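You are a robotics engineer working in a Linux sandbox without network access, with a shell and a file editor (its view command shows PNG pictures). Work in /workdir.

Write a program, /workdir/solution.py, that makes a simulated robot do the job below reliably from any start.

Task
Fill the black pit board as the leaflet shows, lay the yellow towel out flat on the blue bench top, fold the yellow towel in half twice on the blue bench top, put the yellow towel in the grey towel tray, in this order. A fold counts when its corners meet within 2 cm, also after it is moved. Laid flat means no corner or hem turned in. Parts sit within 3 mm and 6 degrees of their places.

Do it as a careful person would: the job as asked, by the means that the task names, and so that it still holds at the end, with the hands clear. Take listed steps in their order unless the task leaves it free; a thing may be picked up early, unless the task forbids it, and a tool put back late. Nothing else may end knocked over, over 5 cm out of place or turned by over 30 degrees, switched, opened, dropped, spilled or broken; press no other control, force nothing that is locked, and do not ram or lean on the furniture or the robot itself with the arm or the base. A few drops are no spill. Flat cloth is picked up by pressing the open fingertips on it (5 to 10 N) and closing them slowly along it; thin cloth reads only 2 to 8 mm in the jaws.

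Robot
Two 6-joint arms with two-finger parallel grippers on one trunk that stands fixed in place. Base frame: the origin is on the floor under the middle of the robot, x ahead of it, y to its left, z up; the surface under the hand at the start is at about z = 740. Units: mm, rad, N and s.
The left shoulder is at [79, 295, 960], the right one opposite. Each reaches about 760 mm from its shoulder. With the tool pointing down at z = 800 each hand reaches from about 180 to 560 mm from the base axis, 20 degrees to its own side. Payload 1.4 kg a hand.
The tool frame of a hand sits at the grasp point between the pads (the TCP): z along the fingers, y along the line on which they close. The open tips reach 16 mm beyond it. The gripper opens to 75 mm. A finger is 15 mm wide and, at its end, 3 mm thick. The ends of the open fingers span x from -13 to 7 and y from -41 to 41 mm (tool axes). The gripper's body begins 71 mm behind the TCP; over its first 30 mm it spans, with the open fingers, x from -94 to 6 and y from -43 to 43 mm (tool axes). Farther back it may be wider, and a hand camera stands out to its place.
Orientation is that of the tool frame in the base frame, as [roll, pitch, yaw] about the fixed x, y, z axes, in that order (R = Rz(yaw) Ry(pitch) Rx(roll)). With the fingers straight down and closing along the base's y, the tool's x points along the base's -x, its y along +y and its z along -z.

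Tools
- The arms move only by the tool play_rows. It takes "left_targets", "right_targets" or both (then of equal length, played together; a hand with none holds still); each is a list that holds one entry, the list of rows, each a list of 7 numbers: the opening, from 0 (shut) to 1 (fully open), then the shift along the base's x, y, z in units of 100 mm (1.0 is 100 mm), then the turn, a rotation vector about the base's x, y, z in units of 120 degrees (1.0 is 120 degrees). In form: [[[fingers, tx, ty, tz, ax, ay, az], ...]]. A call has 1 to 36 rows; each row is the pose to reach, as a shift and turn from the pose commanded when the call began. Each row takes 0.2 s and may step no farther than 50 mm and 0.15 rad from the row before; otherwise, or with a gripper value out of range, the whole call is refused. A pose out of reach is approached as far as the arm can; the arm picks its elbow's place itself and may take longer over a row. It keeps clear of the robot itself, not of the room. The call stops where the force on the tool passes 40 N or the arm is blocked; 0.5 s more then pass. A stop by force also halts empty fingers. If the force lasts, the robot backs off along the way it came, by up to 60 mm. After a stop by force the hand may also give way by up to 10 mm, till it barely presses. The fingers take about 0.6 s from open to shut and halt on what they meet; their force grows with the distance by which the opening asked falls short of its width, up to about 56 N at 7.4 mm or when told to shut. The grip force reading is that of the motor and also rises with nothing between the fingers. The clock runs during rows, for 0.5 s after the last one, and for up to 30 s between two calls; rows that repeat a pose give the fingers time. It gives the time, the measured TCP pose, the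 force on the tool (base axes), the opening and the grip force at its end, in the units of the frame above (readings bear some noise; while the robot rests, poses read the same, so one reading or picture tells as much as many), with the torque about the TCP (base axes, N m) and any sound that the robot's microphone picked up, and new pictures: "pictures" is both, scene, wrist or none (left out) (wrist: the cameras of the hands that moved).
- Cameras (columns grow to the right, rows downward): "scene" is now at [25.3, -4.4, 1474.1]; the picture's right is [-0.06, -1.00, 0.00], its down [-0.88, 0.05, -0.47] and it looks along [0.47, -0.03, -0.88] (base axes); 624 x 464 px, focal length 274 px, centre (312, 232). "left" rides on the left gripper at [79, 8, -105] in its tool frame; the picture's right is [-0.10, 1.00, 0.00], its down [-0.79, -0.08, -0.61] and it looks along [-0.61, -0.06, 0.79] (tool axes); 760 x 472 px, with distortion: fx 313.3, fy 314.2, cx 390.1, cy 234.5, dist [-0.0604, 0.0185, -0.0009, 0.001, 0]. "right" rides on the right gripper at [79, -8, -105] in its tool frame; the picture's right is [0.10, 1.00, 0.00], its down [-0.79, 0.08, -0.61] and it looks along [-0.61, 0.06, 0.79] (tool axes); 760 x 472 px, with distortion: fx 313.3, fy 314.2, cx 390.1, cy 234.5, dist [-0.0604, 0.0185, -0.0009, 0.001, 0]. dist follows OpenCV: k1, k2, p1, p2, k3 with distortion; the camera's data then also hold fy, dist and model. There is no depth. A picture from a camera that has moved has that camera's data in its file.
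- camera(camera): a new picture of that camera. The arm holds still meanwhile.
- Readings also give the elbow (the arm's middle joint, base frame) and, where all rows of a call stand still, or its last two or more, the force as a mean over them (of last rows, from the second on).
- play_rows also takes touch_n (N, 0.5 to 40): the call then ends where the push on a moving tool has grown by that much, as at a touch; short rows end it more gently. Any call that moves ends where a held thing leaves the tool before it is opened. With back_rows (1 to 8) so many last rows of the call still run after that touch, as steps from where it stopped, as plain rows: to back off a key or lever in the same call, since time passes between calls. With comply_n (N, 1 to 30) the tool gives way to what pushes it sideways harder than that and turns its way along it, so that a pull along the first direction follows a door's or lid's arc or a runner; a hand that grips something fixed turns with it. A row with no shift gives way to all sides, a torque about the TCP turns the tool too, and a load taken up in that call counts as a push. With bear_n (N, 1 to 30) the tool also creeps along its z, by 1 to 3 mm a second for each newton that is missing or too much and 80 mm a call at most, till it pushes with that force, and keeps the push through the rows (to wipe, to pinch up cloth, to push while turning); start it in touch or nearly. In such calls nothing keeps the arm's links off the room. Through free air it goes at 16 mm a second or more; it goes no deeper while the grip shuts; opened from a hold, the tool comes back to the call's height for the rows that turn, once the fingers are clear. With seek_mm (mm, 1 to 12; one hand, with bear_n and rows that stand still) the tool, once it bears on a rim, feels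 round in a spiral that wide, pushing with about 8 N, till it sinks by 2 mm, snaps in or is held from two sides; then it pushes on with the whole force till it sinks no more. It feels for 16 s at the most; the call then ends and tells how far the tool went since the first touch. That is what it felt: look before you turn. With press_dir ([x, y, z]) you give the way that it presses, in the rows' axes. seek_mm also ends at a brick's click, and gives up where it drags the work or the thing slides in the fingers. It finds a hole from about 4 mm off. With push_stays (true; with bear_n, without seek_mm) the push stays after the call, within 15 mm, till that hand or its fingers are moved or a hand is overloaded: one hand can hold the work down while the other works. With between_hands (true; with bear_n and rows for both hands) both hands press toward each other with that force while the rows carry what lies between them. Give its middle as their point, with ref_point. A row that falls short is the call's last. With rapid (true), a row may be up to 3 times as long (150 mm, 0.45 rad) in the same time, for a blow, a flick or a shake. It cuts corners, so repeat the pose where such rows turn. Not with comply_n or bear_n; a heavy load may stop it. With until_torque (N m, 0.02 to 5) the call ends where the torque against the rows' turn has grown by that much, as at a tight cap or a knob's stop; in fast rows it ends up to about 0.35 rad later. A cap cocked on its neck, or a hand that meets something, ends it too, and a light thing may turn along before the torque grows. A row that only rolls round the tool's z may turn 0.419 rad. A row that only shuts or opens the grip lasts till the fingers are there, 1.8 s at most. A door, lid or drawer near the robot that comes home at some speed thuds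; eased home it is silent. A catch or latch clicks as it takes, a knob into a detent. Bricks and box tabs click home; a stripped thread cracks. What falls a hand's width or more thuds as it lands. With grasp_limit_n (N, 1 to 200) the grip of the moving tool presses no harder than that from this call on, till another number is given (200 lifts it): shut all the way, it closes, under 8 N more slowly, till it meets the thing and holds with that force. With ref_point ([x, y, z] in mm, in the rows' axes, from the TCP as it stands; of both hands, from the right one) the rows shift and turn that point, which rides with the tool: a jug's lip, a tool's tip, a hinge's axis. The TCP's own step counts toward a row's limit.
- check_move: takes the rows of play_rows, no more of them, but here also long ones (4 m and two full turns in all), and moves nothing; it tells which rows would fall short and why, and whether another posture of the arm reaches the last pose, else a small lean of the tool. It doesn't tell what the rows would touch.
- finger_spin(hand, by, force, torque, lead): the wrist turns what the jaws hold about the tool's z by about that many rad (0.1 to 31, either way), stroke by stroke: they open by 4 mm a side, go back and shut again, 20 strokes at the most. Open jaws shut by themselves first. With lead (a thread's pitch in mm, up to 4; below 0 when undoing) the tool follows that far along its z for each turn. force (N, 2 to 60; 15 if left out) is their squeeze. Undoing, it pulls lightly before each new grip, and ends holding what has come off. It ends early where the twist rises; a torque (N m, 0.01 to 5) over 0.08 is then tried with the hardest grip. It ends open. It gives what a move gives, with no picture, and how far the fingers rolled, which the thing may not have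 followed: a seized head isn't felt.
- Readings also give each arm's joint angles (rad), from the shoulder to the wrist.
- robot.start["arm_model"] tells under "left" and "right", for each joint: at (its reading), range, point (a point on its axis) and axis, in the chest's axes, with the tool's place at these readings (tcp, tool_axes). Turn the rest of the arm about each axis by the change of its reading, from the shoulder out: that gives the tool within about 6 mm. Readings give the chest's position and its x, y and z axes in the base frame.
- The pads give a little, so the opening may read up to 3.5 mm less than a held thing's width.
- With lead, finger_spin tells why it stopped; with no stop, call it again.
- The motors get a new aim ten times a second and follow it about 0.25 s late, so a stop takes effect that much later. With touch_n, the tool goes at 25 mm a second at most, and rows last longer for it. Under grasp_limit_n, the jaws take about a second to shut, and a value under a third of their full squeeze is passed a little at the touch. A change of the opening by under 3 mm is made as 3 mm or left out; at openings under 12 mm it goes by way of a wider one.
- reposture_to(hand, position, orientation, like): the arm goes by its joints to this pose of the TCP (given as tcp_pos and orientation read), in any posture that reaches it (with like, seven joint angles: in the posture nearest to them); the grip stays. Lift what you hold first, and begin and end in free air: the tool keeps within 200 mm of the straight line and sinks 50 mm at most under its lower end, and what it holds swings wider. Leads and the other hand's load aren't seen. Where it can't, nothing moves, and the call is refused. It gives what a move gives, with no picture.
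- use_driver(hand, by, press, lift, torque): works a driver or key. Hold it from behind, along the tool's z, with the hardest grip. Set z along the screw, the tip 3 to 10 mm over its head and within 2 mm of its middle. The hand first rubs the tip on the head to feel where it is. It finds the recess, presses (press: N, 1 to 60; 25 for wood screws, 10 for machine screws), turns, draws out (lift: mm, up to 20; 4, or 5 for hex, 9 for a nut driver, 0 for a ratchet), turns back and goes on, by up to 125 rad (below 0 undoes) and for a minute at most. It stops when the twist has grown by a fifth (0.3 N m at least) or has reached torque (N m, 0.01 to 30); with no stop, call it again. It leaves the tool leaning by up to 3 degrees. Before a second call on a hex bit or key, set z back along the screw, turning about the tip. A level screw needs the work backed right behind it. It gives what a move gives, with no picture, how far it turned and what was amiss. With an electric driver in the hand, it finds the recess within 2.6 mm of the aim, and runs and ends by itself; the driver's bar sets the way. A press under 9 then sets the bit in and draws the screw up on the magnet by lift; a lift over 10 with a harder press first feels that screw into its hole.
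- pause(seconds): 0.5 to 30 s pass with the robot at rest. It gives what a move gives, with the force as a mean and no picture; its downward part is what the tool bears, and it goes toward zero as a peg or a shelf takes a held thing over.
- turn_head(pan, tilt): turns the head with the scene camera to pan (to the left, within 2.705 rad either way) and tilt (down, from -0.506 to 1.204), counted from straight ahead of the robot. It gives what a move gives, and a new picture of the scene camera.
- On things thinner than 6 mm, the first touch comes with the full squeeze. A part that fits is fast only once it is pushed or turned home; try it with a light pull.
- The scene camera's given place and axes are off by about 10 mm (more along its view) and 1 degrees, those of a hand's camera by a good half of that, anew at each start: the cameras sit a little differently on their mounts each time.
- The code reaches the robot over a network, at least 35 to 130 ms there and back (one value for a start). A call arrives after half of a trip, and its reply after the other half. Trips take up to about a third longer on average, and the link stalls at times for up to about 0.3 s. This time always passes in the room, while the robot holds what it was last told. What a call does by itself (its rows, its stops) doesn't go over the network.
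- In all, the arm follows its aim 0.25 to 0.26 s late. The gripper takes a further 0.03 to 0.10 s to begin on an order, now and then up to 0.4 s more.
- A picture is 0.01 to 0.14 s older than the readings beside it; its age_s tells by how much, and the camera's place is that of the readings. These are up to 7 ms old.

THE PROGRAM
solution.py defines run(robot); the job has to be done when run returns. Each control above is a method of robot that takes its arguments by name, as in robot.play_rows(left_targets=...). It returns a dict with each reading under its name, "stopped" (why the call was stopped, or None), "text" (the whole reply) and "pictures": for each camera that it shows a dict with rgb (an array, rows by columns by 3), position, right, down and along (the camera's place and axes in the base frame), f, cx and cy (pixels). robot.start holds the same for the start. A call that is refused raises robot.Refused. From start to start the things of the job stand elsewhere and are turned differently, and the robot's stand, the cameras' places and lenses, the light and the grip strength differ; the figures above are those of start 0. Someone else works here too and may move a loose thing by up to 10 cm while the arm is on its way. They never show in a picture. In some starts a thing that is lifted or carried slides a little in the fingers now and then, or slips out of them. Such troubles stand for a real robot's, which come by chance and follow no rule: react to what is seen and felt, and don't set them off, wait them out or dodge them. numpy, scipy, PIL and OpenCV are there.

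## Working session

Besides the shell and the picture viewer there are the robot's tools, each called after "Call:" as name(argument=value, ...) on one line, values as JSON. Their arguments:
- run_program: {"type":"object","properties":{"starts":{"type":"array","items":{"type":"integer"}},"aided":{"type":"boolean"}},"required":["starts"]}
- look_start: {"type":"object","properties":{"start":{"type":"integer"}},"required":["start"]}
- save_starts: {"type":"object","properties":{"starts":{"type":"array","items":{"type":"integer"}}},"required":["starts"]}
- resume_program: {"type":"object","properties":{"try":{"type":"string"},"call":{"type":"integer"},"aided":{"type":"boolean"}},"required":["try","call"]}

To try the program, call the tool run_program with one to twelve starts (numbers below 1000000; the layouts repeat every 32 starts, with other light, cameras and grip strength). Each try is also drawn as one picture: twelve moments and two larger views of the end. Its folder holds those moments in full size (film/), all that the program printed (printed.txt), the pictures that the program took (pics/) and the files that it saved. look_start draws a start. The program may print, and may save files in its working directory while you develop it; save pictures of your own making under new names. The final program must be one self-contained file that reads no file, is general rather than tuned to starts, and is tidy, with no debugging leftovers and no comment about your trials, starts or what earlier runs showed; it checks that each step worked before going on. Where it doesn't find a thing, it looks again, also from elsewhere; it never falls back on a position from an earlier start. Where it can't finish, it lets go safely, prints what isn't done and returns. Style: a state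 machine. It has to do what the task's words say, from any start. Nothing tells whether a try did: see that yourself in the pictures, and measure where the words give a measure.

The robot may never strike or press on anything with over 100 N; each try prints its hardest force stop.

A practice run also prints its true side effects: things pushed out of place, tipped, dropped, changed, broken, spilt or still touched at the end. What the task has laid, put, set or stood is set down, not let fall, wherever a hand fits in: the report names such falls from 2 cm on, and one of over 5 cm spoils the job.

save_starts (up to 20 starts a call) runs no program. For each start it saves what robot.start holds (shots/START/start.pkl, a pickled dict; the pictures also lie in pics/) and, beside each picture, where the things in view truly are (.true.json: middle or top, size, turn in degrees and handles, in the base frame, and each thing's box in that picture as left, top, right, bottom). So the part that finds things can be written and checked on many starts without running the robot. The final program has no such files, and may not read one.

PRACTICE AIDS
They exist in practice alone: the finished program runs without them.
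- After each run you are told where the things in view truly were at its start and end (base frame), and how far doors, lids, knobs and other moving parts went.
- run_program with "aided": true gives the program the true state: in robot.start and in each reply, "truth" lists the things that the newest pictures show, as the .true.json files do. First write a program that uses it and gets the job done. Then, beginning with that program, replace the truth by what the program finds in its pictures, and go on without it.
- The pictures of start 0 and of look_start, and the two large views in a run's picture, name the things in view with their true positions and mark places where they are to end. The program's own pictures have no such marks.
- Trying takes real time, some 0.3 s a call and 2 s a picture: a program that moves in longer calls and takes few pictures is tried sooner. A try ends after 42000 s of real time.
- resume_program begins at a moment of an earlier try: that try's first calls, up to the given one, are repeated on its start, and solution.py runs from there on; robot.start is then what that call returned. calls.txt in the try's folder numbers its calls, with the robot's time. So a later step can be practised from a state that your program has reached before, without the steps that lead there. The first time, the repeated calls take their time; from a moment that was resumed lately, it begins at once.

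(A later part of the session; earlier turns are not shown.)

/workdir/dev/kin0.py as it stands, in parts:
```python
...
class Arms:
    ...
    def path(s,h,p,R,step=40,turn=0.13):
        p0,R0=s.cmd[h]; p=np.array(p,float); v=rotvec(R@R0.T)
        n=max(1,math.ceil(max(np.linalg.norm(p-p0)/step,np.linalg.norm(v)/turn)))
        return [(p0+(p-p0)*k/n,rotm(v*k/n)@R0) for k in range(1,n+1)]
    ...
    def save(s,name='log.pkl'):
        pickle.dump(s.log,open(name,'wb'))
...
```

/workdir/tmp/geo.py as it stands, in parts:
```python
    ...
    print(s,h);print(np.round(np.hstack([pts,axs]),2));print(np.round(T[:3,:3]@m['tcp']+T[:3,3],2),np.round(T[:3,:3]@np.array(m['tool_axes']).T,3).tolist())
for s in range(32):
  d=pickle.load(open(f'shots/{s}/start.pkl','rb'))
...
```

View /workdir/tmp/a.png

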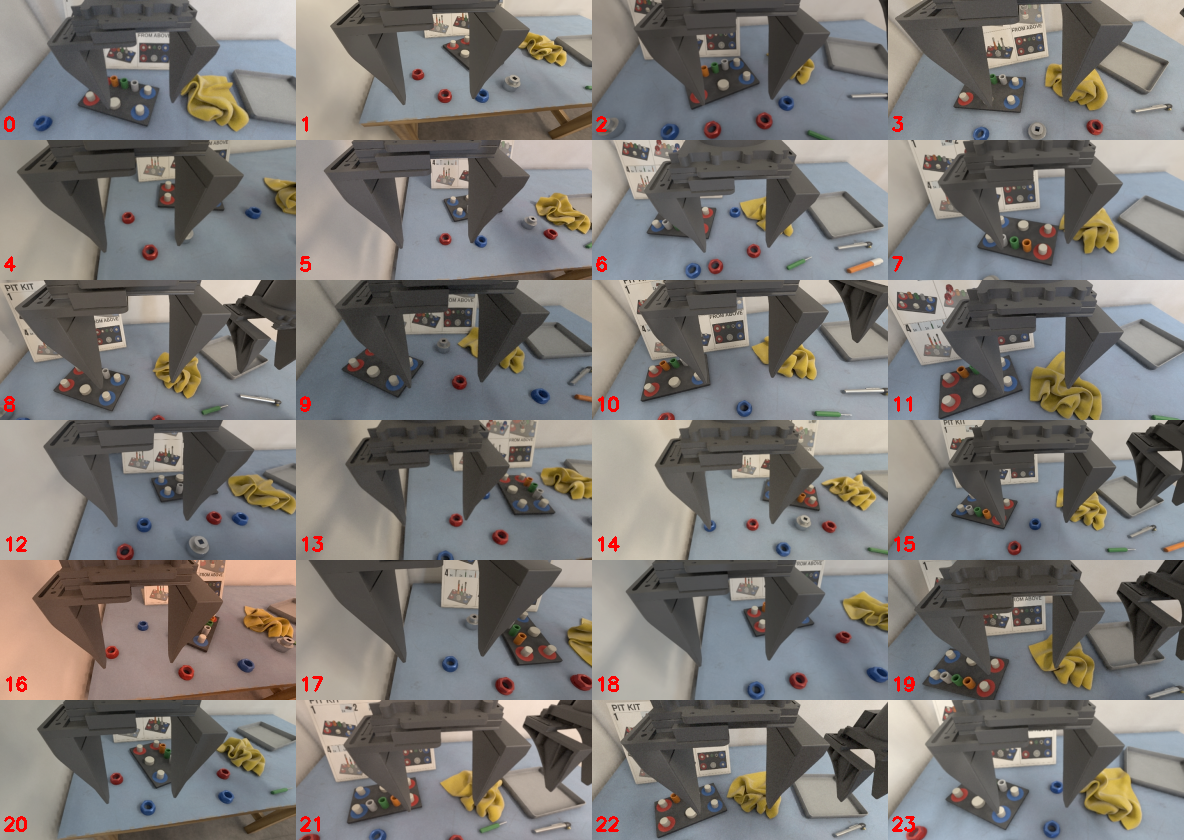

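```bash
cd /workdir
mkdir -p src; cat > src/10_geometry.py <<'E'
import itertools
import math

import cv2
import numpy as np
from scipy.optimize import least_squares
from scipy.spatial import ConvexHull
from scipy.spatial.transform import Rotation

BENCH = 740.0
BENCH_SIZE = (680.0, 1280.0)
SIDE = {"left": 1, "right": -1}
OTHER = {"left": "right", "right": "left"}
UP = np.array([0.0, 0.0, 1.0])
rad = math.radians
norm = np.linalg.norm
inv = np.linalg.inv


class Trouble(Exception):
    """A step has not worked; the state machine decides what follows."""


# ---------------------------------------------------------------- geometry


def rx(a):
    c, s = math.cos(a), math.sin(a)
    return np.array([[1, 0, 0], [0, c, -s], [0, s, c]])


def ry(a):
    c, s = math.cos(a), math.sin(a)
    return np.array([[c, 0, s], [0, 1, 0], [-s, 0, c]])


def rz(a):
    c, s = math.cos(a), math.sin(a)
    return np.array([[c, -s, 0], [s, c, 0], [0, 0, 1]])


def rotm(vector):
    return cv2.Rodrigues(np.array(vector, float))[0]


def rotvec(R):
    return Rotation.from_matrix(R).as_rotvec()


def pose(p=(0, 0, 0), R=None):
    T = np.eye(4)
    T[:3, 3] = p
    if R is not None:
        T[:3, :3] = R
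    return T


def apply(T, points):
    return np.asarray(points, float) @ T[:3, :3].T + T[:3, 3]


def shifted(T, by):
    return pose(T[:3, 3] + by, T[:3, :3])


def nudged(T, d):
    """T after a small shift d[:3] and turn d[3:], both in its own axes."""
    return T @ pose(d[:3], rotm(d[3:]))


def offset(A, B):
    """The d for which nudged(A, d) is B."""
    E = inv(A) @ B
    return np.r_[E[:3, 3], rotvec(E[:3, :3])]


def unit(v):
    v = np.asarray(v, float)
    return v / np.maximum(norm(v, axis=-1, keepdims=True), 1e-9)


def wrap(angle, period=2 * math.pi):
    return (angle + period / 2) % period - period / 2


def bearing(v):
    return math.atan2(v[1], v[0])


def level(angle):
    return np.array([math.cos(angle), math.sin(angle), 0.0])


def at_height(p, z):
    return np.array([p[0], p[1], z], float)


def tool(p, heading, lean=0.0):
    """Tool pose with a level closing line; the fingers lean along heading, away from the camera."""
    return pose(p, rz(heading) @ ry(math.pi - lean))


E
cat > src/30_vision.py <<'E'
# ---------------------------------------------------------------- pictures and outline fitting


def tone(rgb):
    """Brightness and two colour ratios on a log scale, so that contrasts outlast the light."""
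    log = np.log(np.asarray(rgb, np.float32) + 10)
    return np.stack([0.6 * log.mean(-1), log[..., 0] - log[..., 1], log[..., 2] - log[..., 1]], -1)


class Solid:
    """A convex piece of a thing. With no colour it only hides what lies behind it."""

    def __init__(self, points, colour=None, traced=True):
        points = np.array(points, float)
        hull = ConvexHull(points)
        self.points = points[hull.vertices]
        self.planes = np.unique(hull.equations.round(5), axis=0)
        self.centre = (self.points.min(0) + self.points.max(0)) / 2
        self.radius = norm(self.points - self.centre, axis=1).max()
        self.tone = np.full(3, np.nan) if colour is None else tone(colour)
        self.traced = traced and colour is not None

    def depth(self, origin, rays):
        """How far each unit ray runs till it meets the piece."""
        depth = np.full(len(rays), np.inf)
        middle = self.centre - origin
        near = np.flatnonzero(middle @ middle - (rays @ middle) ** 2 < self.radius**2)
        if len(near):
            slope = rays[near] @ self.planes[:, :3].T
            reach = -(self.planes[:, :3] @ origin + self.planes[:, 3]) / np.where(slope == 0, 1e-12, slope)
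            enter = np.where(slope < 0, reach, -np.inf).max(1)
            leave = np.where(slope >= 0, reach, np.inf).min(1)
            depth[near] = np.where((enter < leave) & (leave > 0), enter, np.inf)
        return depth


def turned(profile, colour, at=(0, 0), sides=36, traced=True):
    """An upright round or many-sided piece from (radius, height) pairs."""
    a = np.arange(sides) * 2 * math.pi / sides
    rings = [np.c_[at[0] + r * np.cos(a), at[1] + r * np.sin(a), np.full(sides, z)] for r, z in profile]
    return Solid(np.vstack(rings), colour, traced)


def block(xs, ys, zs, colour=None, traced=True):
    return Solid(list(itertools.product(xs, ys, zs)), colour, traced)


def first_hit(things, origin, rays):
    """Distance to, identity of and tone of what each ray meets among (solids, pose) pairs."""
    depth = np.full(len(rays), np.inf)
    which = np.zeros(len(rays), np.int64)
    tones = np.full((len(rays), 3), np.nan)
    for solids, T in things:
        start, along = (origin - T[:3, 3]) @ T[:3, :3], rays @ T[:3, :3]
        for solid in solids:
            d = solid.depth(start, along)
            nearer = d < depth
            depth[nearer], which[nearer], tones[nearer] = d[nearer], id(solid), solid.tone
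    return depth, which, tones


class View:
    """A picture, the pose of its camera, and the known things that it shows."""

    def __init__(self, picture, T, things=()):
        self.rgb = picture["rgb"].astype(np.float32)
        self.tones = tone(cv2.GaussianBlur(self.rgb, (0, 0), 0.7))
        self.size = np.array(self.rgb.shape[1::-1])
        self.focal = np.array([picture["f"], picture.get("fy", picture["f"])])
        self.centre = np.array([picture["cx"], picture["cy"]]) - 0.5
        self.dist = np.array(picture.get("dist", np.zeros(5)), float)
        self.T = T
        self.things = list(things)

    @property
    def eye(self):
        return self.T[:3, 3]

    def pixels(self, local):
        """Pixels of points given in the camera's axes."""
        xy = local[..., :2] / np.maximum(local[..., 2:], 1e-3)
        x, y = xy[..., 0], xy[..., 1]
        r2 = np.minimum(x * x + y * y, 3.0)
        k1, k2, p1, p2, k3 = self.dist
        bend = 1 + r2 * (k1 + r2 * (k2 + r2 * k3))
        u = x * bend + 2 * p1 * x * y + p2 * (r2 + 2 * x * x)
        v = y * bend + 2 * p2 * x * y + p1 * (r2 + 2 * y * y)
        return np.stack([u, v], -1) * self.focal + self.centre

    def project(self, points):
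        return self.pixels((np.asarray(points, float) - self.eye) @ self.T[:3, :3])

    def rays(self, uv):
        flat = ((np.asarray(uv, float) - self.centre) / self.focal).reshape(-1, 1, 2)
        xy = cv2.undistortPoints(flat, np.eye(3), self.dist).reshape(-1, 2)
        return (unit(np.c_[xy, np.ones(len(xy))]) @ self.T[:3, :3].T).reshape(np.shape(uv)[:-1] + (3,))

    def on_plane(self, uv, z):
        rays = self.rays(uv)
        return self.eye + rays * (z - self.eye[2]) / np.minimum(rays[..., 2:], -1e-3)

    def shows(self, uv, rim=3):
        return ((uv > rim) & (uv < self.size - 1 - rim)).all(-1)

    def sample(self, image, uv):
        return cv2.remap(image, uv.astype(np.float32), None, cv2.INTER_LINEAR, borderMode=cv2.BORDER_REPLICATE)


class Outline:
    """Points on the visible rims of a thing, with their normals and the contrast expected there."""

    def __init__(self, view, solids, T, spacing=3.5, behind=None, clear=2.0):
        to_camera = inv(view.T) @ T
        points, outward, owner = [np.zeros((0, 3))], [np.zeros((0, 2))], [np.zeros(0, np.int64)]
        for solid in solids:
            local = apply(to_camera, solid.points)
            if not solid.traced or local[:, 2].min() < 8:
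                continue
            flat = local[:, :2] / local[:, 2:] * view.focal[0]
            ring = cv2.convexHull(flat.astype(np.float32), returnPoints=False).ravel()
            ring = np.r_[ring, ring[0]]
            steps = np.diff(flat[ring], axis=0)
            run = np.r_[0, np.cumsum(norm(steps, axis=1))]
            s = np.arange(spacing / 2, run[-1], max(spacing, run[-1] / 300))
            k = np.searchsorted(run, s, "right") - 1
            share = ((s - run[k]) / (run[k + 1] - run[k]))[:, None]
            points.append(solid.points[ring[k]] * (1 - share) + solid.points[ring[k + 1]] * share)
            outward.append(unit(steps[k])[:, ::-1] * [1, -1])
            owner.append(np.full(len(s), id(solid)))
        points, outward, owner = np.vstack(points), np.vstack(outward), np.concatenate(owner)
        local = apply(to_camera, points)
        shown = view.shows(view.pixels(local), 5)
        points, outward, owner, local = points[shown], outward[shown], owner[shown], local[shown]
        aside = np.c_[outward, np.zeros(len(local))] * local[:, 2:] / view.focal[0]
        rays = unit(np.vstack([local - aside, local + aside, local + clear * aside])) @ view.T[:3, :3].T
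        depth, which, tones = first_hit(view.things + [(solids, T)], view.eye, rays)
        if behind is not None:
            tones[np.isinf(depth)] = tone(behind)
        inner, outer, beyond = tones.reshape(3, -1, 3)
        good = (which[: len(owner)] == owner) & (norm(inner - outer, axis=1) > 0.1) & ~np.isnan(beyond[:, 0])
        good &= depth.reshape(3, -1)[1] > norm(local, axis=1) - 6
        self.points, self.owner, self.contrast = points[good], owner[good], (inner - outer)[good]
        self.uv = view.pixels(local[good])
        along = view.pixels((local + aside[:, [1, 0, 2]] * [1, -1, 0])[good]) - self.uv
        self.normal = unit(along)[:, ::-1] * [-1, 1]

    def search(self, view, reach):
        """For each point, how far along its normal the expected contrast lies, and how clear it is."""
        if not len(self.uv):
            return np.zeros(0), np.zeros(0)
        s = np.arange(-reach - 3, reach + 3.01, 0.5)
        line = self.uv[:, None] + s[:, None] * self.normal[:, None]
        size = norm(self.contrast, axis=1)
        profile = np.einsum("nsc,nc->ns", view.sample(view.tones, line), self.contrast / size[:, None])
        drop = (profile[:, :-6] - profile[:, 6:]) / np.minimum(size, 0.7)[:, None]
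        peak = (drop[:, 3:-3] >= drop[:, 2:-4]) & (drop[:, 3:-3] > drop[:, 4:-2])
        strength = np.tanh(2.5 * drop[:, 3:-3]) * peak
        best = (strength * np.exp(-0.5 * (s[6:-6] / reach) ** 2)).argmax(1)
        found, clarity = s[6:-6][best], strength[np.arange(len(best)), best]
        fine = np.arange(-3, 3.01, 0.5)
        for _ in range(2):
            rgb = view.sample(view.rgb, self.uv[:, None] + (found[:, None] + fine)[..., None] * self.normal[:, None])
            slope = np.einsum("nsc,nc->ns", -np.diff(rgb, axis=1), unit(rgb[:, 2] - rgb[:, -3]))
            weight = np.maximum(slope, 0) ** 2 * np.exp(-0.5 * ((fine[1:] - 0.25) / 2) ** 2) + 1e-9
            found = found + weight @ (fine[1:] - 0.25) / weight.sum(1)
        return found, np.where(clarity > 0.3, clarity, 0)


def slopes(view, blur):
    """Half-size maps of the tones' slopes along columns and rows, with their size evened out."""
    small = cv2.GaussianBlur(cv2.pyrDown(view.tones), (0, 0), 0.7)
    both = np.dstack([cv2.Sobel(small, -1, 1, 0), cv2.Sobel(small, -1, 0, 1)]) / 8
    both /= norm(both, axis=2, keepdims=True) + 0.04
    return cv2.GaussianBlur(both, (0, 0), blur)


def slide(view, solids, guesses, reach, behind=None, blur=1.0):
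    """Slide the outline of each guessed pose over the picture; (score, pose) pairs, the best first."""
    r = int(reach / 2) + 1
    padded = np.pad(slopes(view, blur), ((r, r), (r, r), (0, 0)))
    grid = np.mgrid[-r : r + 1, -r : r + 1]
    fade = 1 - 0.15 * (grid**2).sum(0) / r**2
    results = []
    for T in guesses:
        outline = Outline(view, solids, T, 3.0, behind)
        if len(outline.uv) < 12:
            continue
        score = np.zeros((2 * r + 1, 2 * r + 1), np.float32)
        wanted = -(outline.normal[:, :, None] * unit(outline.contrast)[:, None]).reshape(-1, 6).astype(np.float32)
        picks = np.unique(np.linspace(0, len(wanted) - 1, 220).astype(int))
        for (u, v), w in zip((outline.uv[picks] / 2).round().astype(int), wanted[picks]):
            score += padded[v : v + 2 * r + 1, u : u + 2 * r + 1] @ w
        v, u = np.unravel_index((score * fade).argmax(), score.shape)
        middle = apply(T, outline.points.mean(0))
        before, after = unit(middle - view.eye), view.rays(view.project(middle) + 2.0 * np.array([u - r, v - r]))
        swing = pose(view.eye) @ pose(R=rotm(np.cross(before, after))) @ pose(-view.eye)
        results.append((score[v, u] * fade[v, u] / (len(picks) + 10), swing @ T))
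    return sorted(results, key=lambda result: -result[0])


class Fit:
    """The pose of a thing that best explains its outlines in some views.

    The prior is a pose and the spread, in its own axes, of three shifts (mm) and turns (degrees).
    """

    def __init__(self, views, solids, T, spread, prior=None, reaches=(8, 5, 3, 2, 2), behind=None):
        prior = T if prior is None else prior
        stiffness = np.diag(1 / (np.array(spread) * [1, 1, 1, rad(1), rad(1), rad(1)]) ** 2)
        self.T, self.share, self.count, self.cov, self.edges = T, 0.0, 0, inv(stiffness), []
        for reach in reaches:
            self.edges = []
            for view in views:
                outline = Outline(view, solids, self.T, behind=behind)
                found, clarity = outline.search(view, reach)
                self.edges.append((view, outline, outline.uv + found[:, None] * outline.normal, clarity))
            clarity = np.concatenate([edge[3] for edge in self.edges])
            if (clarity > 0).sum() < 8:
                self.share = 0.0
                return
            for _ in range(3):
                miss = self.misses(self.T)
                steps = np.diag([0.01, 0.01, 0.01, 1e-4, 1e-4, 1e-4])
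                J = np.array([(self.misses(nudged(self.T, d)) - miss) / d.sum() for d in steps]).T
                weight = clarity / (1 + (miss / (0.3 * reach)) ** 2) ** 2
                information = (J.T * weight) @ J + stiffness
                pull = J.T @ (weight * miss) - stiffness @ offset(self.T, prior)
                self.T = nudged(self.T, -np.linalg.solve(information, pull))
            agree = (abs(self.misses(self.T)) < 1.2) & (clarity > 0)
            self.share, self.count, self.cov = agree.mean(), int(agree.sum()), inv(information)

    def misses(self, T):
        parts = [((v.project(apply(T, o.points)) - uv) * o.normal).sum(1) for v, o, uv, _ in self.edges]
        return np.concatenate(parts)


E
cat > dev/lib.py <<'E'
import glob, pickle, json, time, os, sys
for _f in sorted(glob.glob('/workdir/src/[0-9]*.py')):
    exec(compile(open(_f).read(), _f, 'exec'))
np.set_printoptions(precision=2, suppress=True, linewidth=170)
def given(pic): return pose(pic['position'], Rotation.from_matrix(np.array([pic['right'],pic['down'],pic['along']]).T).as_matrix())
def read_pose(d,h): return pose(d[h+'_tcp_pos'],Rotation.from_euler('xyz',d[h+'_orientation']).as_matrix())
def draw(view, fits, scale=2, crop=True):
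    im=cv2.resize(view.rgb[...,::-1].astype(np.uint8),None,fx=scale,fy=scale,interpolation=cv2.INTER_CUBIC); allp=[]
    for f in fits:
        for v,o,uv,cl in f.edges:
            if v is not view: continue
            pr=v.project(apply(f.T,o.points)); ok=(abs(((pr-uv)*o.normal).sum(1))<1.2)&(cl>0); allp.append(pr)
            for p,k in zip(pr,ok): cv2.circle(im,tuple(np.round(((p+.5)*scale-.5)*4).astype(int).tolist()),4,(0,255,0) if k else (255,0,255),-1,cv2.LINE_AA,2)
    if crop and allp and len(np.vstack(allp)):
        a=np.vstack(allp);lo=np.maximum((a.min(0)-15)*scale,0).astype(int);hi=((a.max(0)+15)*scale).astype(int);im=im[lo[1]:hi[1],lo[0]:hi[0]]
    return im[::-1,::-1].copy() if view.size[0]==760 else im
def sheet(ims,out,cols,w,h):
    rows=-(-len(ims)//cols);M=np.zeros((rows*h,cols*w,3),np.uint8)
    for k,i in enumerate(ims):
        s=min(w/i.shape[1],h/i.shape[0]);i=cv2.resize(i,(max(1,int(i.shape[1]*s)),max(1,int(i.shape[0]*s))),interpolation=cv2.INTER_AREA if s<1 else cv2.INTER_CUBIC)
        M[k//cols*h:k//cols*h+i.shape[0],k%cols*w:k%cols*w+i.shape[1]]=i
    cv2.imwrite(out,M)
def hull_dist(view,solid_pts,T,uv_flat):
    l=apply(inv(view.T)@T,solid_pts);f=l[:,:2]/l[:,2:]*view.focal[0]
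    r=cv2.convexHull(f.astype(np.float32),returnPoints=False).ravel();a=f[r];n=unit(np.roll(a,-1,0)-a)[:,::-1]*[1,-1]
    return (uv_flat@n.T-(a*n).sum(1)).max(1)
def flat_of(view,uv):
    l=view.rays(uv)@view.T[:3,:3];return l[:,:2]/l[:,2:]*view.focal[0]
E
cat > tmp/fing.py <<'E'
exec(open('dev/lib.py').read())
MOUNT={'left':pose([79.24,7.73,-104.34],rotm([-0.4964,-0.5474,1.6017])),'right':pose([79.24,-7.69,-103.84],rotm([-0.5335,-0.4838,1.4152]))}
# x front tip, x front top, tip thickness, kink y,z, oc y,z, back x at tip, back x at z=-11, back x at z=-45, inner slope
P0=np.array([2.,2.,1.8,6.5,-11,23,-47,-6,-28,-58,0.035,23.5])
def fpts(P,w,s):
    xt,xf,tt,ky,kz,oy,oz,b0,b1,b2,sl,ty=P
    fx=lambda z:xt+(xf-xt)*(16-z)/75; iy=lambda z:sl*(16-z)
    mid=[(fx(kz),ky,kz),(fx(kz),iy(kz),kz),(b1,iy(kz),kz),(b1+3,ky-2,kz)]
    A=mid+[(xt,0,16),(xt,tt,16),(b0,0,16),(b0,tt,16)]
    B=mid+[(fx(oz),oy,oz),(b2,iy(-45),-45),(fx(-58),ty,-58),(fx(-58),iy(-58),-58),(b2-10,iy(-58),-58),(b2-10,ty,-58)]
    return [(np.array(X)+[0,w/2,0])*[1,s,1] for X in (A,B)]
def fingers(P,w):
    S=[Solid(X,(45,45,45)) for s in (1,-1) for X in fpts(P,w,s)]
    return S+[block((-94,8),(-75,75),(-90,-50))]
def calib(P,pics,h,T0=None):
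    V=[View(p,MOUNT[h]) for p,w in pics];S=fingers(P,pics[0][1])
    if T0 is None:
        G=[pose(-MOUNT[h][:3,2]*d) for d in range(-30,36,5)]
        sc,T0=slide(V[0],S,G,50,behind=(130,130,140))[0]
        T0=pose(apply(T0,[0,0,0]))
        f=Fit(V[:1],S,T0,[15,15,15,.7,.7,.7],prior=np.eye(4),reaches=(12,8,5,3),behind=(130,130,140));T0=f.T
    return [Fit([v],fingers(P,w),T0,[15,15,15,.7,.7,.7],prior=np.eye(4),reaches=(5,3,3),behind=(130,130,140)) for v,(p,w) in zip(V,pics)]
cams=[]
for s in (26,17,2):
    L=pickle.load(open(f'runs/005_start{s}/log.pkl','rb'))
    for h in SIDE:
        pics=[(d['pictures'][h],d[h+'_gripper_width']) for _,d in L if h in d.get('pictures',{})]
        cams.append((h,[pics[k] for k in (2,1,0,6)]))
for s in range(0,32,2):
    d=pickle.load(open(f'shots/{s}/start.pkl','rb'))
    for h in SIDE: cams.append((h,[(d['pictures'][h],75.)]))
P=P0.copy();Ts=[None]*len(cams)
from scipy.sparse import lil_matrix
for it in range(4):
    F=[calib(P,pics,h,T) for (h,pics),T in zip(cams,Ts)];Ts=[f[0].T for f in F]
    print(it,np.array([f[0].share for f in F]))
    obs=[]
    for c,fs in enumerate(F):
        for f,(p,w) in zip(fs,cams[c][1]):
            v,o,uv,cl=f.edges[0];fl=flat_of(v,uv)
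            parts=[X for s in (1,-1) for X in fpts(P,w,s)]
            own=np.array([abs(hull_dist(v,X,f.T,flat_of(v,v.project(apply(f.T,o.points))))) for X in parts]).argmin(0)
            obs.append((c,v,w,[fl[(own==k)&(cl>0)] for k in range(4)]))
    def res(x):
        Q=x[:12];r=[];d=x[12:].reshape(-1,6)
        TT=[nudged(np.eye(4),e) for e in d]
        for c,v,w,fl in obs:
            parts=[X for s in (1,-1) for X in fpts(Q,w,s)]
            r+=[hull_dist(v,X,TT[c],f) for X,f in zip(parts,fl)]
        return np.concatenate(r+[(d/[6,6,8,.01,.01,.01]).ravel()*.5,(Q-P0)*.02])
    x0=np.r_[P,np.ravel([offset(np.eye(4),T) for T in Ts])];n=len(res(x0));Sp=lil_matrix((n,len(x0)),dtype=int);Sp[:,:12]=1;i=0
    for c,v,w,fl in obs: k=sum(map(len,fl));Sp[i:i+k,12+6*c:18+6*c]=1;i+=k
    for k in range(6*len(cams)):Sp[i+k,12+k]=1
    from scipy.optimize._numdiff import approx_derivative
    r=least_squares(res,x0,jac=lambda x:approx_derivative(res,x,method='2-point',abs_step=1e-4,sparsity=Sp).toarray(),loss='cauchy',f_scale=.7,x_scale='jac',max_nfev=12)
    P=r.x[:12];d=r.x[12:].reshape(-1,6);Ts=[nudged(np.eye(4),e) for e in d];print(P.round(3).tolist(),np.median(abs(r.fun)))
print(d.mean(0)*[1,1,1,57,57,57],d.std(0)*[1,1,1,57,57,57]);print(d[:6]*[1,1,1,57,57,57])
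print('along cam axes',np.std([MOUNT[h][:3,:3].T@e[:3] for (h,_),e in zip(cams,d)],0))
sheet([draw(f.edges[0][0],[f]) for f in (F[0][0],F[0][2],F[3][1],F[7][0],F[10][0],F[21][0])],'tmp/a.png',2,750,400)
E
time python3 tmp/fing.py
```

```text
0 [0.56 0.4  0.73 0.6  0.59 0.68 0.43 0.72 0.5  0.68 0.68 0.7  0.54 0.7  0.57 0.7  0.52 0.69 0.69 0.62 0.61 0.64 0.66 0.68 0.72 0.77 0.71 0.71 0.55 0.75 0.61 0.63 0.46
 0.73 0.71 0.6  0.76 0.73]
[2.109, 2.616, 2.176, 6.852, -11.831, 22.492, -47.878, -4.837, -28.267, -42.0, 0.014, 2.702] 0.261047606728809
1 [0.63 0.39 0.8  0.71 0.67 0.73 0.53 0.82 0.61 0.76 0.79 0.83 0.59 0.81 0.6  0.8  0.62 0.8  0.76 0.76 0.7  0.74 0.7  0.8  0.81 0.86 0.77 0.83 0.65 0.83 0.71 0.74 0.54
 0.8  0.79 0.69 0.88 0.82]
[2.167, 2.607, 2.311, 6.914, -11.855, 22.448, -47.977, -4.885, -28.356, -42.102, 0.014, 1.023] 0.24915427417158043
2 [0.64 0.4  0.82 0.73 0.69 0.74 0.54 0.84 0.59 0.77 0.8  0.83 0.62 0.81 0.61 0.8  0.62 0.79 0.78 0.77 0.68 0.75 0.71 0.81 0.79 0.87 0.77 0.84 0.66 0.84 0.71 0.75 0.55
 0.79 0.78 0.68 0.88 0.83]
[2.525, 2.97, 2.12, 6.894, -12.274, 22.229, -48.484, -5.694, -28.754, -39.178, 0.005, 23.5] 0.2261312554495234
3 [0.65 0.38 0.84 0.74 0.71 0.75 0.58 0.84 0.62 0.75 0.82 0.84 0.62 0.83 0.63 0.81 0.63 0.8  0.78 0.79 0.71 0.78 0.73 0.78 0.81 0.88 0.79 0.84 0.68 0.87 0.71 0.78 0.56
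 0.79 0.79 0.7  0.89 0.83]
[4.957, 11.704, 2.625, 6.799, -9.35, 22.514, -47.204, -6.797, -25.757, -40.708, 0.023, 23.5] 0.17132552806468482
[ 0.28 -0.13 -1.48 -0.01  4.98 -0.01] [4.19 3.45 6.12 0.31 0.58 0.33]
[[  5.78   0.48  -2.92   0.04   5.74   0.25]
 [ -7.3   -0.79  -4.18  -0.13   2.13   0.5 ]
 [  5.84  -2.76 -20.93   0.08   4.94   0.36]
 [ -2.41  -4.28  -6.61  -0.33   5.42  -0.03]
 [ -1.36  -1.96  -4.78  -0.01   5.25  -0.11]
 [  2.83  -1.92  -0.77   0.04   4.59  -0.09]]
along cam axes [3.44 3.72 6.42]
real	0m23.058s
user	0m29.387s
sys	0m1.444s
```

View /workdir/tmp/a.png

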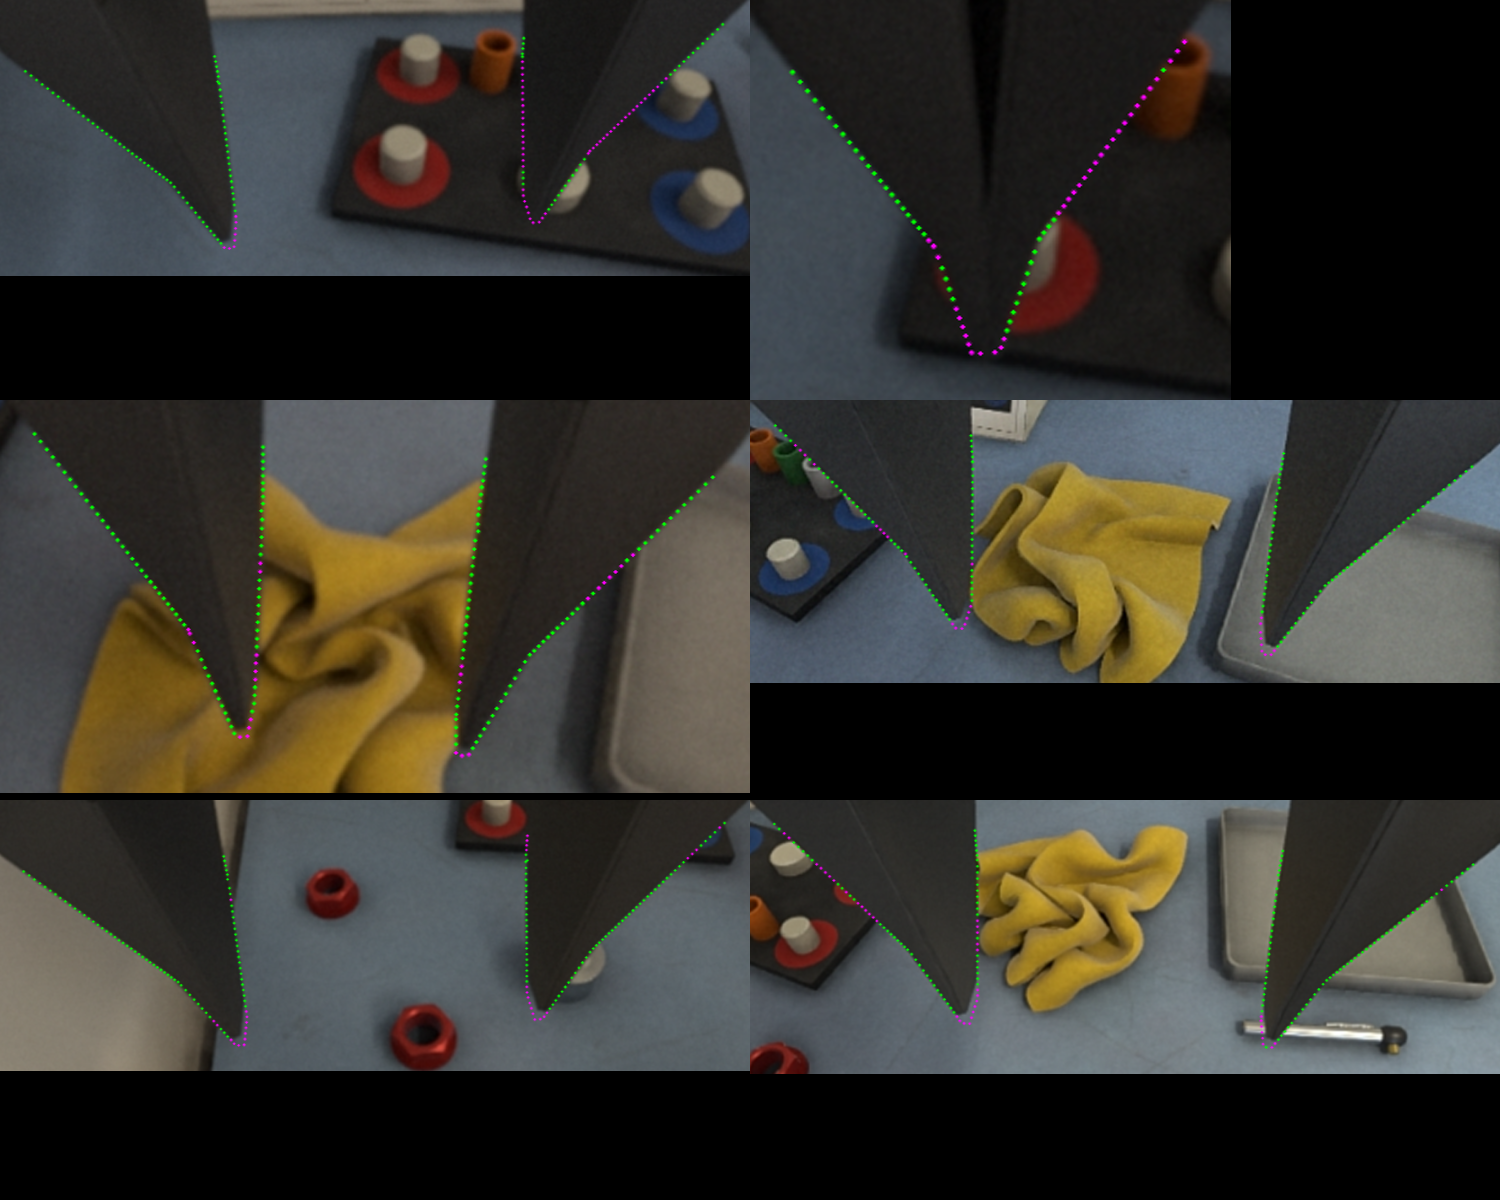

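```bash
cd /workdir; python3 - <<'E'
s=open('tmp/fing.py').read()
a=s.index('P0=np.array');b=s.index('def fingers')
s=s[:a]+'''# tipO, kink, oc, tipI, backA, backB, backC
P0=np.array([[2,2,14.5],[2.3,6.8,-11.8],[2.5,22.4,-47.9],[2,0,14.5],[-6,0.5,12],[-28,0.5,-11.8],[-42,1,-30]],float).ravel()
NP=len(P0)
def fpts(P,w,s):
    tO,k,oc,tI,bA,bB,bC=P.reshape(-1,3)
    mid=[k,[k[0],1,k[2]],bB,bB+[4,4,0]]
    A=mid+[tO,tI,bA,bA+[0,1.5,0]]
    B=mid+[oc,bC,[oc[0],22,-58],[oc[0],2,-58],[-55,3,-58],[-55,20,-58]]
    return [(np.array(X)+[0,w/2,0])*[1,s,1] for X in (A,B)]
'''+s[b:]
s=s.replace('x[:12]','x[:NP]').replace('x[12:]','x[NP:]').replace('Sp[:,:12]','Sp[:,:NP]').replace('12+6*c:18+6*c','NP+6*c:NP+6+6*c').replace('Sp[i+k,12+k]','Sp[i+k,NP+k]')
s=s.replace('(d/[6,6,8,.01,.01,.01]).ravel()*.5,(Q-P0)*.02])','(d/[6,6,8,.008,.008,.008]).ravel(),(Q-P0)*.05])')
s=s.replace("return np.concatenate(r+[","r=[np.sign(e)*np.sqrt(.49*np.log1p(e*e/.49)) for e in r]\n        return np.concatenate(r+[").replace("loss='cauchy',f_scale=.7,","")
s=s.replace('range(0,32,2)','range(32)').replace("print(it,np.array([f[0].share for f in F]))","print(it,np.mean([f[0].share for f in F]))").replace('P.round(3).tolist()','P.reshape(-1,3).round(2).tolist()').replace('range(4):\n    F=','range(5):\n    F=')
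s=s.replace("(F[0][0],F[0][2],F[3][1],F[7][0],F[10][0],F[21][0])],'tmp/a.png',2,750,400","(F[3][1],F[3][2],F[7][0],F[10][0])],'tmp/a.png',2,750,400")
open('tmp/fing.py','w').write(s)
E
time python3 tmp/fing.py
```

```text
0 0.628848302987948
[[7.28, 3.3, 10.32], [7.88, 6.36, -12.68], [8.07, 19.87, -45.92], [7.96, 0.45, 14.31], [-4.56, 0.02, 12.62], [-22.9, 0.43, -7.99], [-42.34, 2.23, -29.59]] 0.18820053504175574
1 0.7747740358987262
[[7.56, 2.7, 12.23], [8.51, 6.35, -14.4], [9.55, 21.44, -53.58], [6.85, 0.21, 13.41], [-4.27, -0.04, 12.61], [-21.8, 0.26, -7.61], [-41.72, 1.8, -30.2]] 0.14994885192017904
2 0.8194750882766612
[[7.54, 2.57, 12.71], [8.36, 6.62, -14.67], [9.28, 20.69, -50.93], [6.41, 0.17, 13.41], [-4.29, -0.03, 12.7], [-21.2, 0.23, -6.77], [-41.94, 1.84, -30.0]] 0.13044129396059295
3 0.8222673105860769
[[7.6, 2.53, 12.58], [8.4, 6.68, -14.92], [9.38, 20.59, -50.89], [6.52, 0.13, 13.23], [-4.11, -0.03, 12.79], [-20.49, 0.19, -6.0], [-41.98, 1.85, -29.97]] 0.12207235468346087
4 0.8214813865937007
[[7.58, 2.51, 12.74], [8.41, 6.74, -15.07], [9.4, 20.57, -50.86], [6.46, 0.15, 13.34], [-4.1, -0.01, 12.86], [-19.89, 0.17, -5.26], [-41.87, 1.79, -30.07]] 0.11494638608599907
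[ 0.04  0.19 -0.    0.01  0.01  0.04] [5.16 3.81 7.28 0.28 0.28 0.24]
[[  4.45   0.56   0.28   0.2    0.69   0.38]
 [-11.55  -0.94  -6.97  -0.26  -0.58   0.33]
 [  4.53  -2.7  -17.71   0.32  -0.07   0.48]
 [ -3.66  -4.3   -3.5   -0.41   0.28  -0.11]
 [ -2.69  -1.9   -1.63   0.15   0.07  -0.03]
 [  1.48  -2.01   2.39  -0.13  -0.39  -0.26]]
along cam axes [3.82 4.38 7.77]
real	1m17.008s
user	1m44.879s
sys	0m1.972s
```

View /workdir/tmp/a.png

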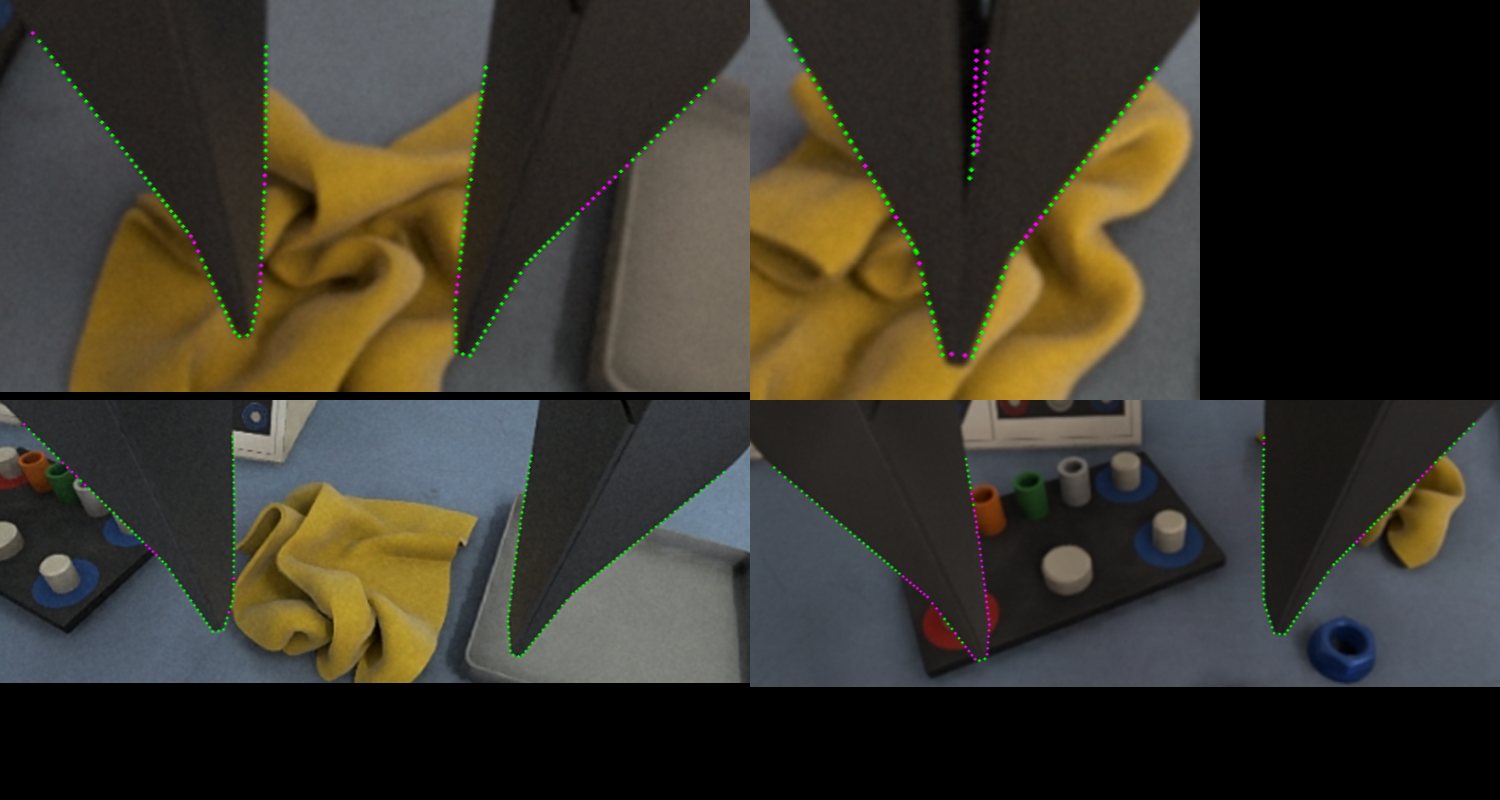

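```bash
cd /workdir; cat > src/40_models.py <<'E'
# ---------------------------------------------------------------- the things and their shapes

BENCH_BLUE, BLACK, IVORY = (100, 120, 148), (42, 42, 42), (195, 190, 178)
RED, BLUE = (160, 35, 32), (38, 68, 135)
ORANGE, GREEN, GREY = (200, 90, 20), (35, 105, 45), (165, 165, 165)
ANY_BACKDROP = (130, 130, 140)

CAMERA_MOUNT = {
    "left": pose([79.2, 7.7, -104.3], rotm([-0.4964, -0.5474, 1.6017])),
    "right": pose([79.2, -7.7, -103.8], rotm([-0.5335, -0.4838, 1.4152])),
}


def finger_pieces(colour):
    knee = [[8.4, 6.7, -15.1], [8.4, 1.0, -15.1], [-19.9, 0.2, -5.3], [-15.9, 4.2, -5.3]]
    tip = [[7.6, 2.5, 12.9], [6.5, 0.1, 13.5], [-4.1, 0.0, 12.9], [-4.1, 1.5, 12.9]]
    root = [[9.4, 20.6, -50.9], [-41.9, 1.8, -30.1], [9.4, 22, -58], [9.4, 2, -58], [-55, 3, -58], [-55, 20, -58]]
    return {s: [Solid(np.array(knee + end) * [1, s, 1], colour) for end in (tip, root)] for s in (1, -1)}


FINGER_MASKS = finger_pieces(None)
FINGERS = finger_pieces(BLACK)
PALM = [block((-94, 10), (-75, 75), (-90, -49))]


def gripper(T, width, fingers=FINGER_MASKS):
    """The gripper at tool pose T as (solids, pose) pairs."""
    return [(PALM, T)] + [(fingers[s], T @ pose([0, s * width / 2, 0])) for s in (1, -1)]


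E
cat >> dev/lib.py <<'E'
def finger_solids(w): return [Solid(p.points+[0,s*w/2,0],BLACK) for s in (1,-1) for p in FINGERS[s]]+PALM
def mount_of(h,pics):
    """camera pose in the tool frame from pictures of equal opening"""
    V=[View(p,CAMERA_MOUNT[h]) for p,w in pics];S=finger_solids(pics[0][1])
    G=[pose(-CAMERA_MOUNT[h][:3,2]*d) for d in range(-30,36,5)]
    T0=max((slide(v,S,G,50,behind=ANY_BACKDROP)[0] for v in V[:3]),key=lambda a:a[0])[1]
    f=Fit(V,S,pose(T0[:3,3]),[8,8,10,.3,.3,.3],prior=np.eye(4),reaches=(12,8,5,3,2),behind=ANY_BACKDROP)
    return inv(f.T)@CAMERA_MOUNT[h],f
E
cat > tmp/board.py <<'E'
exec(open('dev/lib.py').read())
from scipy.sparse import lil_matrix
from scipy.optimize._numdiff import approx_derivative
names='t px py1 py2 dr pr ph pc sy sr sh tx ty r1 r2 r3 th'.split()
P0=np.array([10,88,44,-44,26,11,26,1.5,-38,17,14,40,44,12,11,11,36.])
if os.path.exists('tmp/boardP.npy'): P0=np.load('tmp/boardP.npy')
def ring(prof,at):
    a=np.arange(36)*2*np.pi/36;return np.vstack([np.c_[at[0]+r*np.cos(a),at[1]+r*np.sin(a),np.full(36,z)] for r,z in prof])
def pts(P):
    t,px,py1,py2,dr,pr,ph,pc,sy,sr,sh,tx,ty,r1,r2,r3,th=P
    o=[(np.array(list(itertools.product((-118,118),(-74,74),(0,t)))),BLACK)]
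    for x,c in((-px,RED),(px,BLUE)):
        for y in(py1,py2): o+=[(ring([(dr,t),(dr,t+.2)],(x,y)),c),(ring([(pr,t),(pr,t+ph-pc),(pr-pc,t+ph)],(x,y)),IVORY)]
    o+=[(ring([(sr,t),(sr,t+sh-pc),(sr-pc,t+sh)],(0,sy)),IVORY)]
    for x,r,c in((-tx,r1,ORANGE),(0,r2,GREEN),(tx,r3,GREY)): o+=[(ring([(r,t),(r,t+th)],(x,ty)),c)]
    return o
data=[]
for s in (26,17,2):
    L=pickle.load(open(f'runs/005_start{s}/log.pkl','rb'))
    b=[t for _,d in L for t in d.get('truth',[]) if t['name']=='black pit board'][0];B=pose([*b['centre'][:2],740],rz(rad(b['yaw'])))
    for h in SIDE:
        ds=[(k,d) for k,(_,d) in enumerate(L) if h in d.get('pictures',{})][2:]
        M,f=mount_of(h,[(d['pictures'][h],75.) for _,d in ds[:8]]);print(s,h,f.share,M[:3,3])
        for k,d in ds:
            T=read_pose(d,h);data.append(dict(s=s,h=h,d={a:b for a,b in d.items() if a!='pictures'},prev=L[k-1][1][h+'_joint angles'],cmd=L[k][0][h],M=M,B=B,v=View(d['pictures'][h],T@M,gripper(T,75)),T=None))
P=P0.copy()
for it in range(3):
    S=[Solid(x,c) for x,c in pts(P)];t0=time.time()
    for e in data:
        if e['T'] is None or e['f'].share<.6:
            G=[e['B']@pose([0,0,dz],rz(rad(a))) for a in(-5,0,5) for dz in (-12,0,12)];r=slide(e['v'],S,G,60,BENCH_BLUE)
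            e['T']=r[0][1] if r else e['B']
        e['f']=Fit([e['v']],S,e['T'],[30,30,30,5,5,5],reaches=(10,6,4,3,2) if it==0 else (5,3,2),behind=BENCH_BLUE);e['T']=e['f'].T
    print(time.time()-t0,np.percentile([e['f'].share for e in data],[5,25,50,75,95]))
    G=[e for e in data if e['f'].share>np.median([e['f'].share for e in data])][::2]
    obs=[]
    for e in G:
        v,o,uv,cl=e['f'].edges[0];fl=flat_of(v,uv);obs.append([fl[(o.owner==id(x))&(cl>0)] for x in S])
    def res(x):
        X=pts(x[:17]);r=[hull_dist(e['v'],p,nudged(e['T'],d),f) for e,fl,d in zip(G,obs,x[17:].reshape(-1,6)) for (p,_),f in zip(X,fl) if len(f)]
        e=np.concatenate(r);return np.sign(e)*np.sqrt(.49*np.log1p(e*e/.49))
    x0=np.r_[P,np.zeros(6*len(G))];Sp=lil_matrix((len(res(x0)),len(x0)),dtype=int);Sp[:,:17]=1;i=0
    for c,fl in enumerate(obs): k=sum(map(len,fl));Sp[i:i+k,17+6*c:23+6*c]=1;i+=k
    r=least_squares(res,x0,jac=lambda x:approx_derivative(res,x,method='2-point',abs_step=1e-4,sparsity=Sp).toarray(),x_scale='jac',max_nfev=10)
    P=r.x[:17];print(dict(zip(names,P.round(2).tolist())),np.median(abs(r.fun)))
np.save('tmp/boardP.npy',P)
sheet([draw(e['v'],[e['f']]) for e in data[3::17]],'tmp/a.png',3,500,350)
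pickle.dump([dict(s=e['s'],h=e['h'],d=e['d'],prev=e['prev'],cmd=e['cmd'],M=e['M'],B=e['B'],T=e['T'],share=e['f'].share,count=e['f'].count,cov=e['f'].cov) for e in data],open('tmp/cal.pkl','wb'))
E
time python3 tmp/board.py
```

```text
26 left 0.8671875 [  76.22    6.58 -103.75]
26 right 0.7967687074829932 [  82.38   -6.72 -109.59]
17 left 0.9146919431279621 [ 74.62   9.83 -86.64]
17 right 0.8385416666666666 [  83.46   -2.63 -100.06]
2 left 0.8484848484848485 [  81.96    9.42 -102.33]
2 right 0.7766129032258065 [  77.11   -5.3  -106.65]
13.87473177909851 [0.28 0.37 0.42 0.46 0.51]
{'t': 11.68, 'px': 84.95, 'py1': 40.66, 'py2': -40.62, 'dr': 27.19, 'pr': 11.9, 'ph': 24.88, 'pc': 2.37, 'sy': -38.37, 'sr': 17.82, 'sh': 16.65, 'tx': 38.46, 'ty': 42.4, 'r1': 12.02, 'r2': 11.84, 'r3': 11.94, 'th': 32.79} 0.17422390427701237
12.28233289718628 [0.84 0.91 0.94 0.97 0.99]
{'t': 11.82, 'px': 84.63, 'py1': 40.47, 'py2': -40.24, 'dr': 27.35, 'pr': 12.07, 'ph': 24.81, 'pc': 2.59, 'sy': -38.29, 'sr': 17.94, 'sh': 16.86, 'tx': 38.3, 'ty': 42.43, 'r1': 12.07, 'r2': 12.01, 'r3': 12.16, 'th': 32.32} 0.1831297412527417
3.7718191146850586 [0.85 0.92 0.96 0.98 0.99]
{'t': 11.68, 'px': 84.63, 'py1': 40.48, 'py2': -40.21, 'dr': 27.36, 'pr': 12.09, 'ph': 24.67, 'pc': 2.45, 'sy': -38.27, 'sr': 17.94, 'sh': 16.74, 'tx': 38.31, 'ty': 42.43, 'r1': 12.1, 'r2': 12.0, 'r3': 12.17, 'th': 32.27} 0.1825414038667983
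real	1m5.305s
user	1m14.032s
sys	0m2.641s
```

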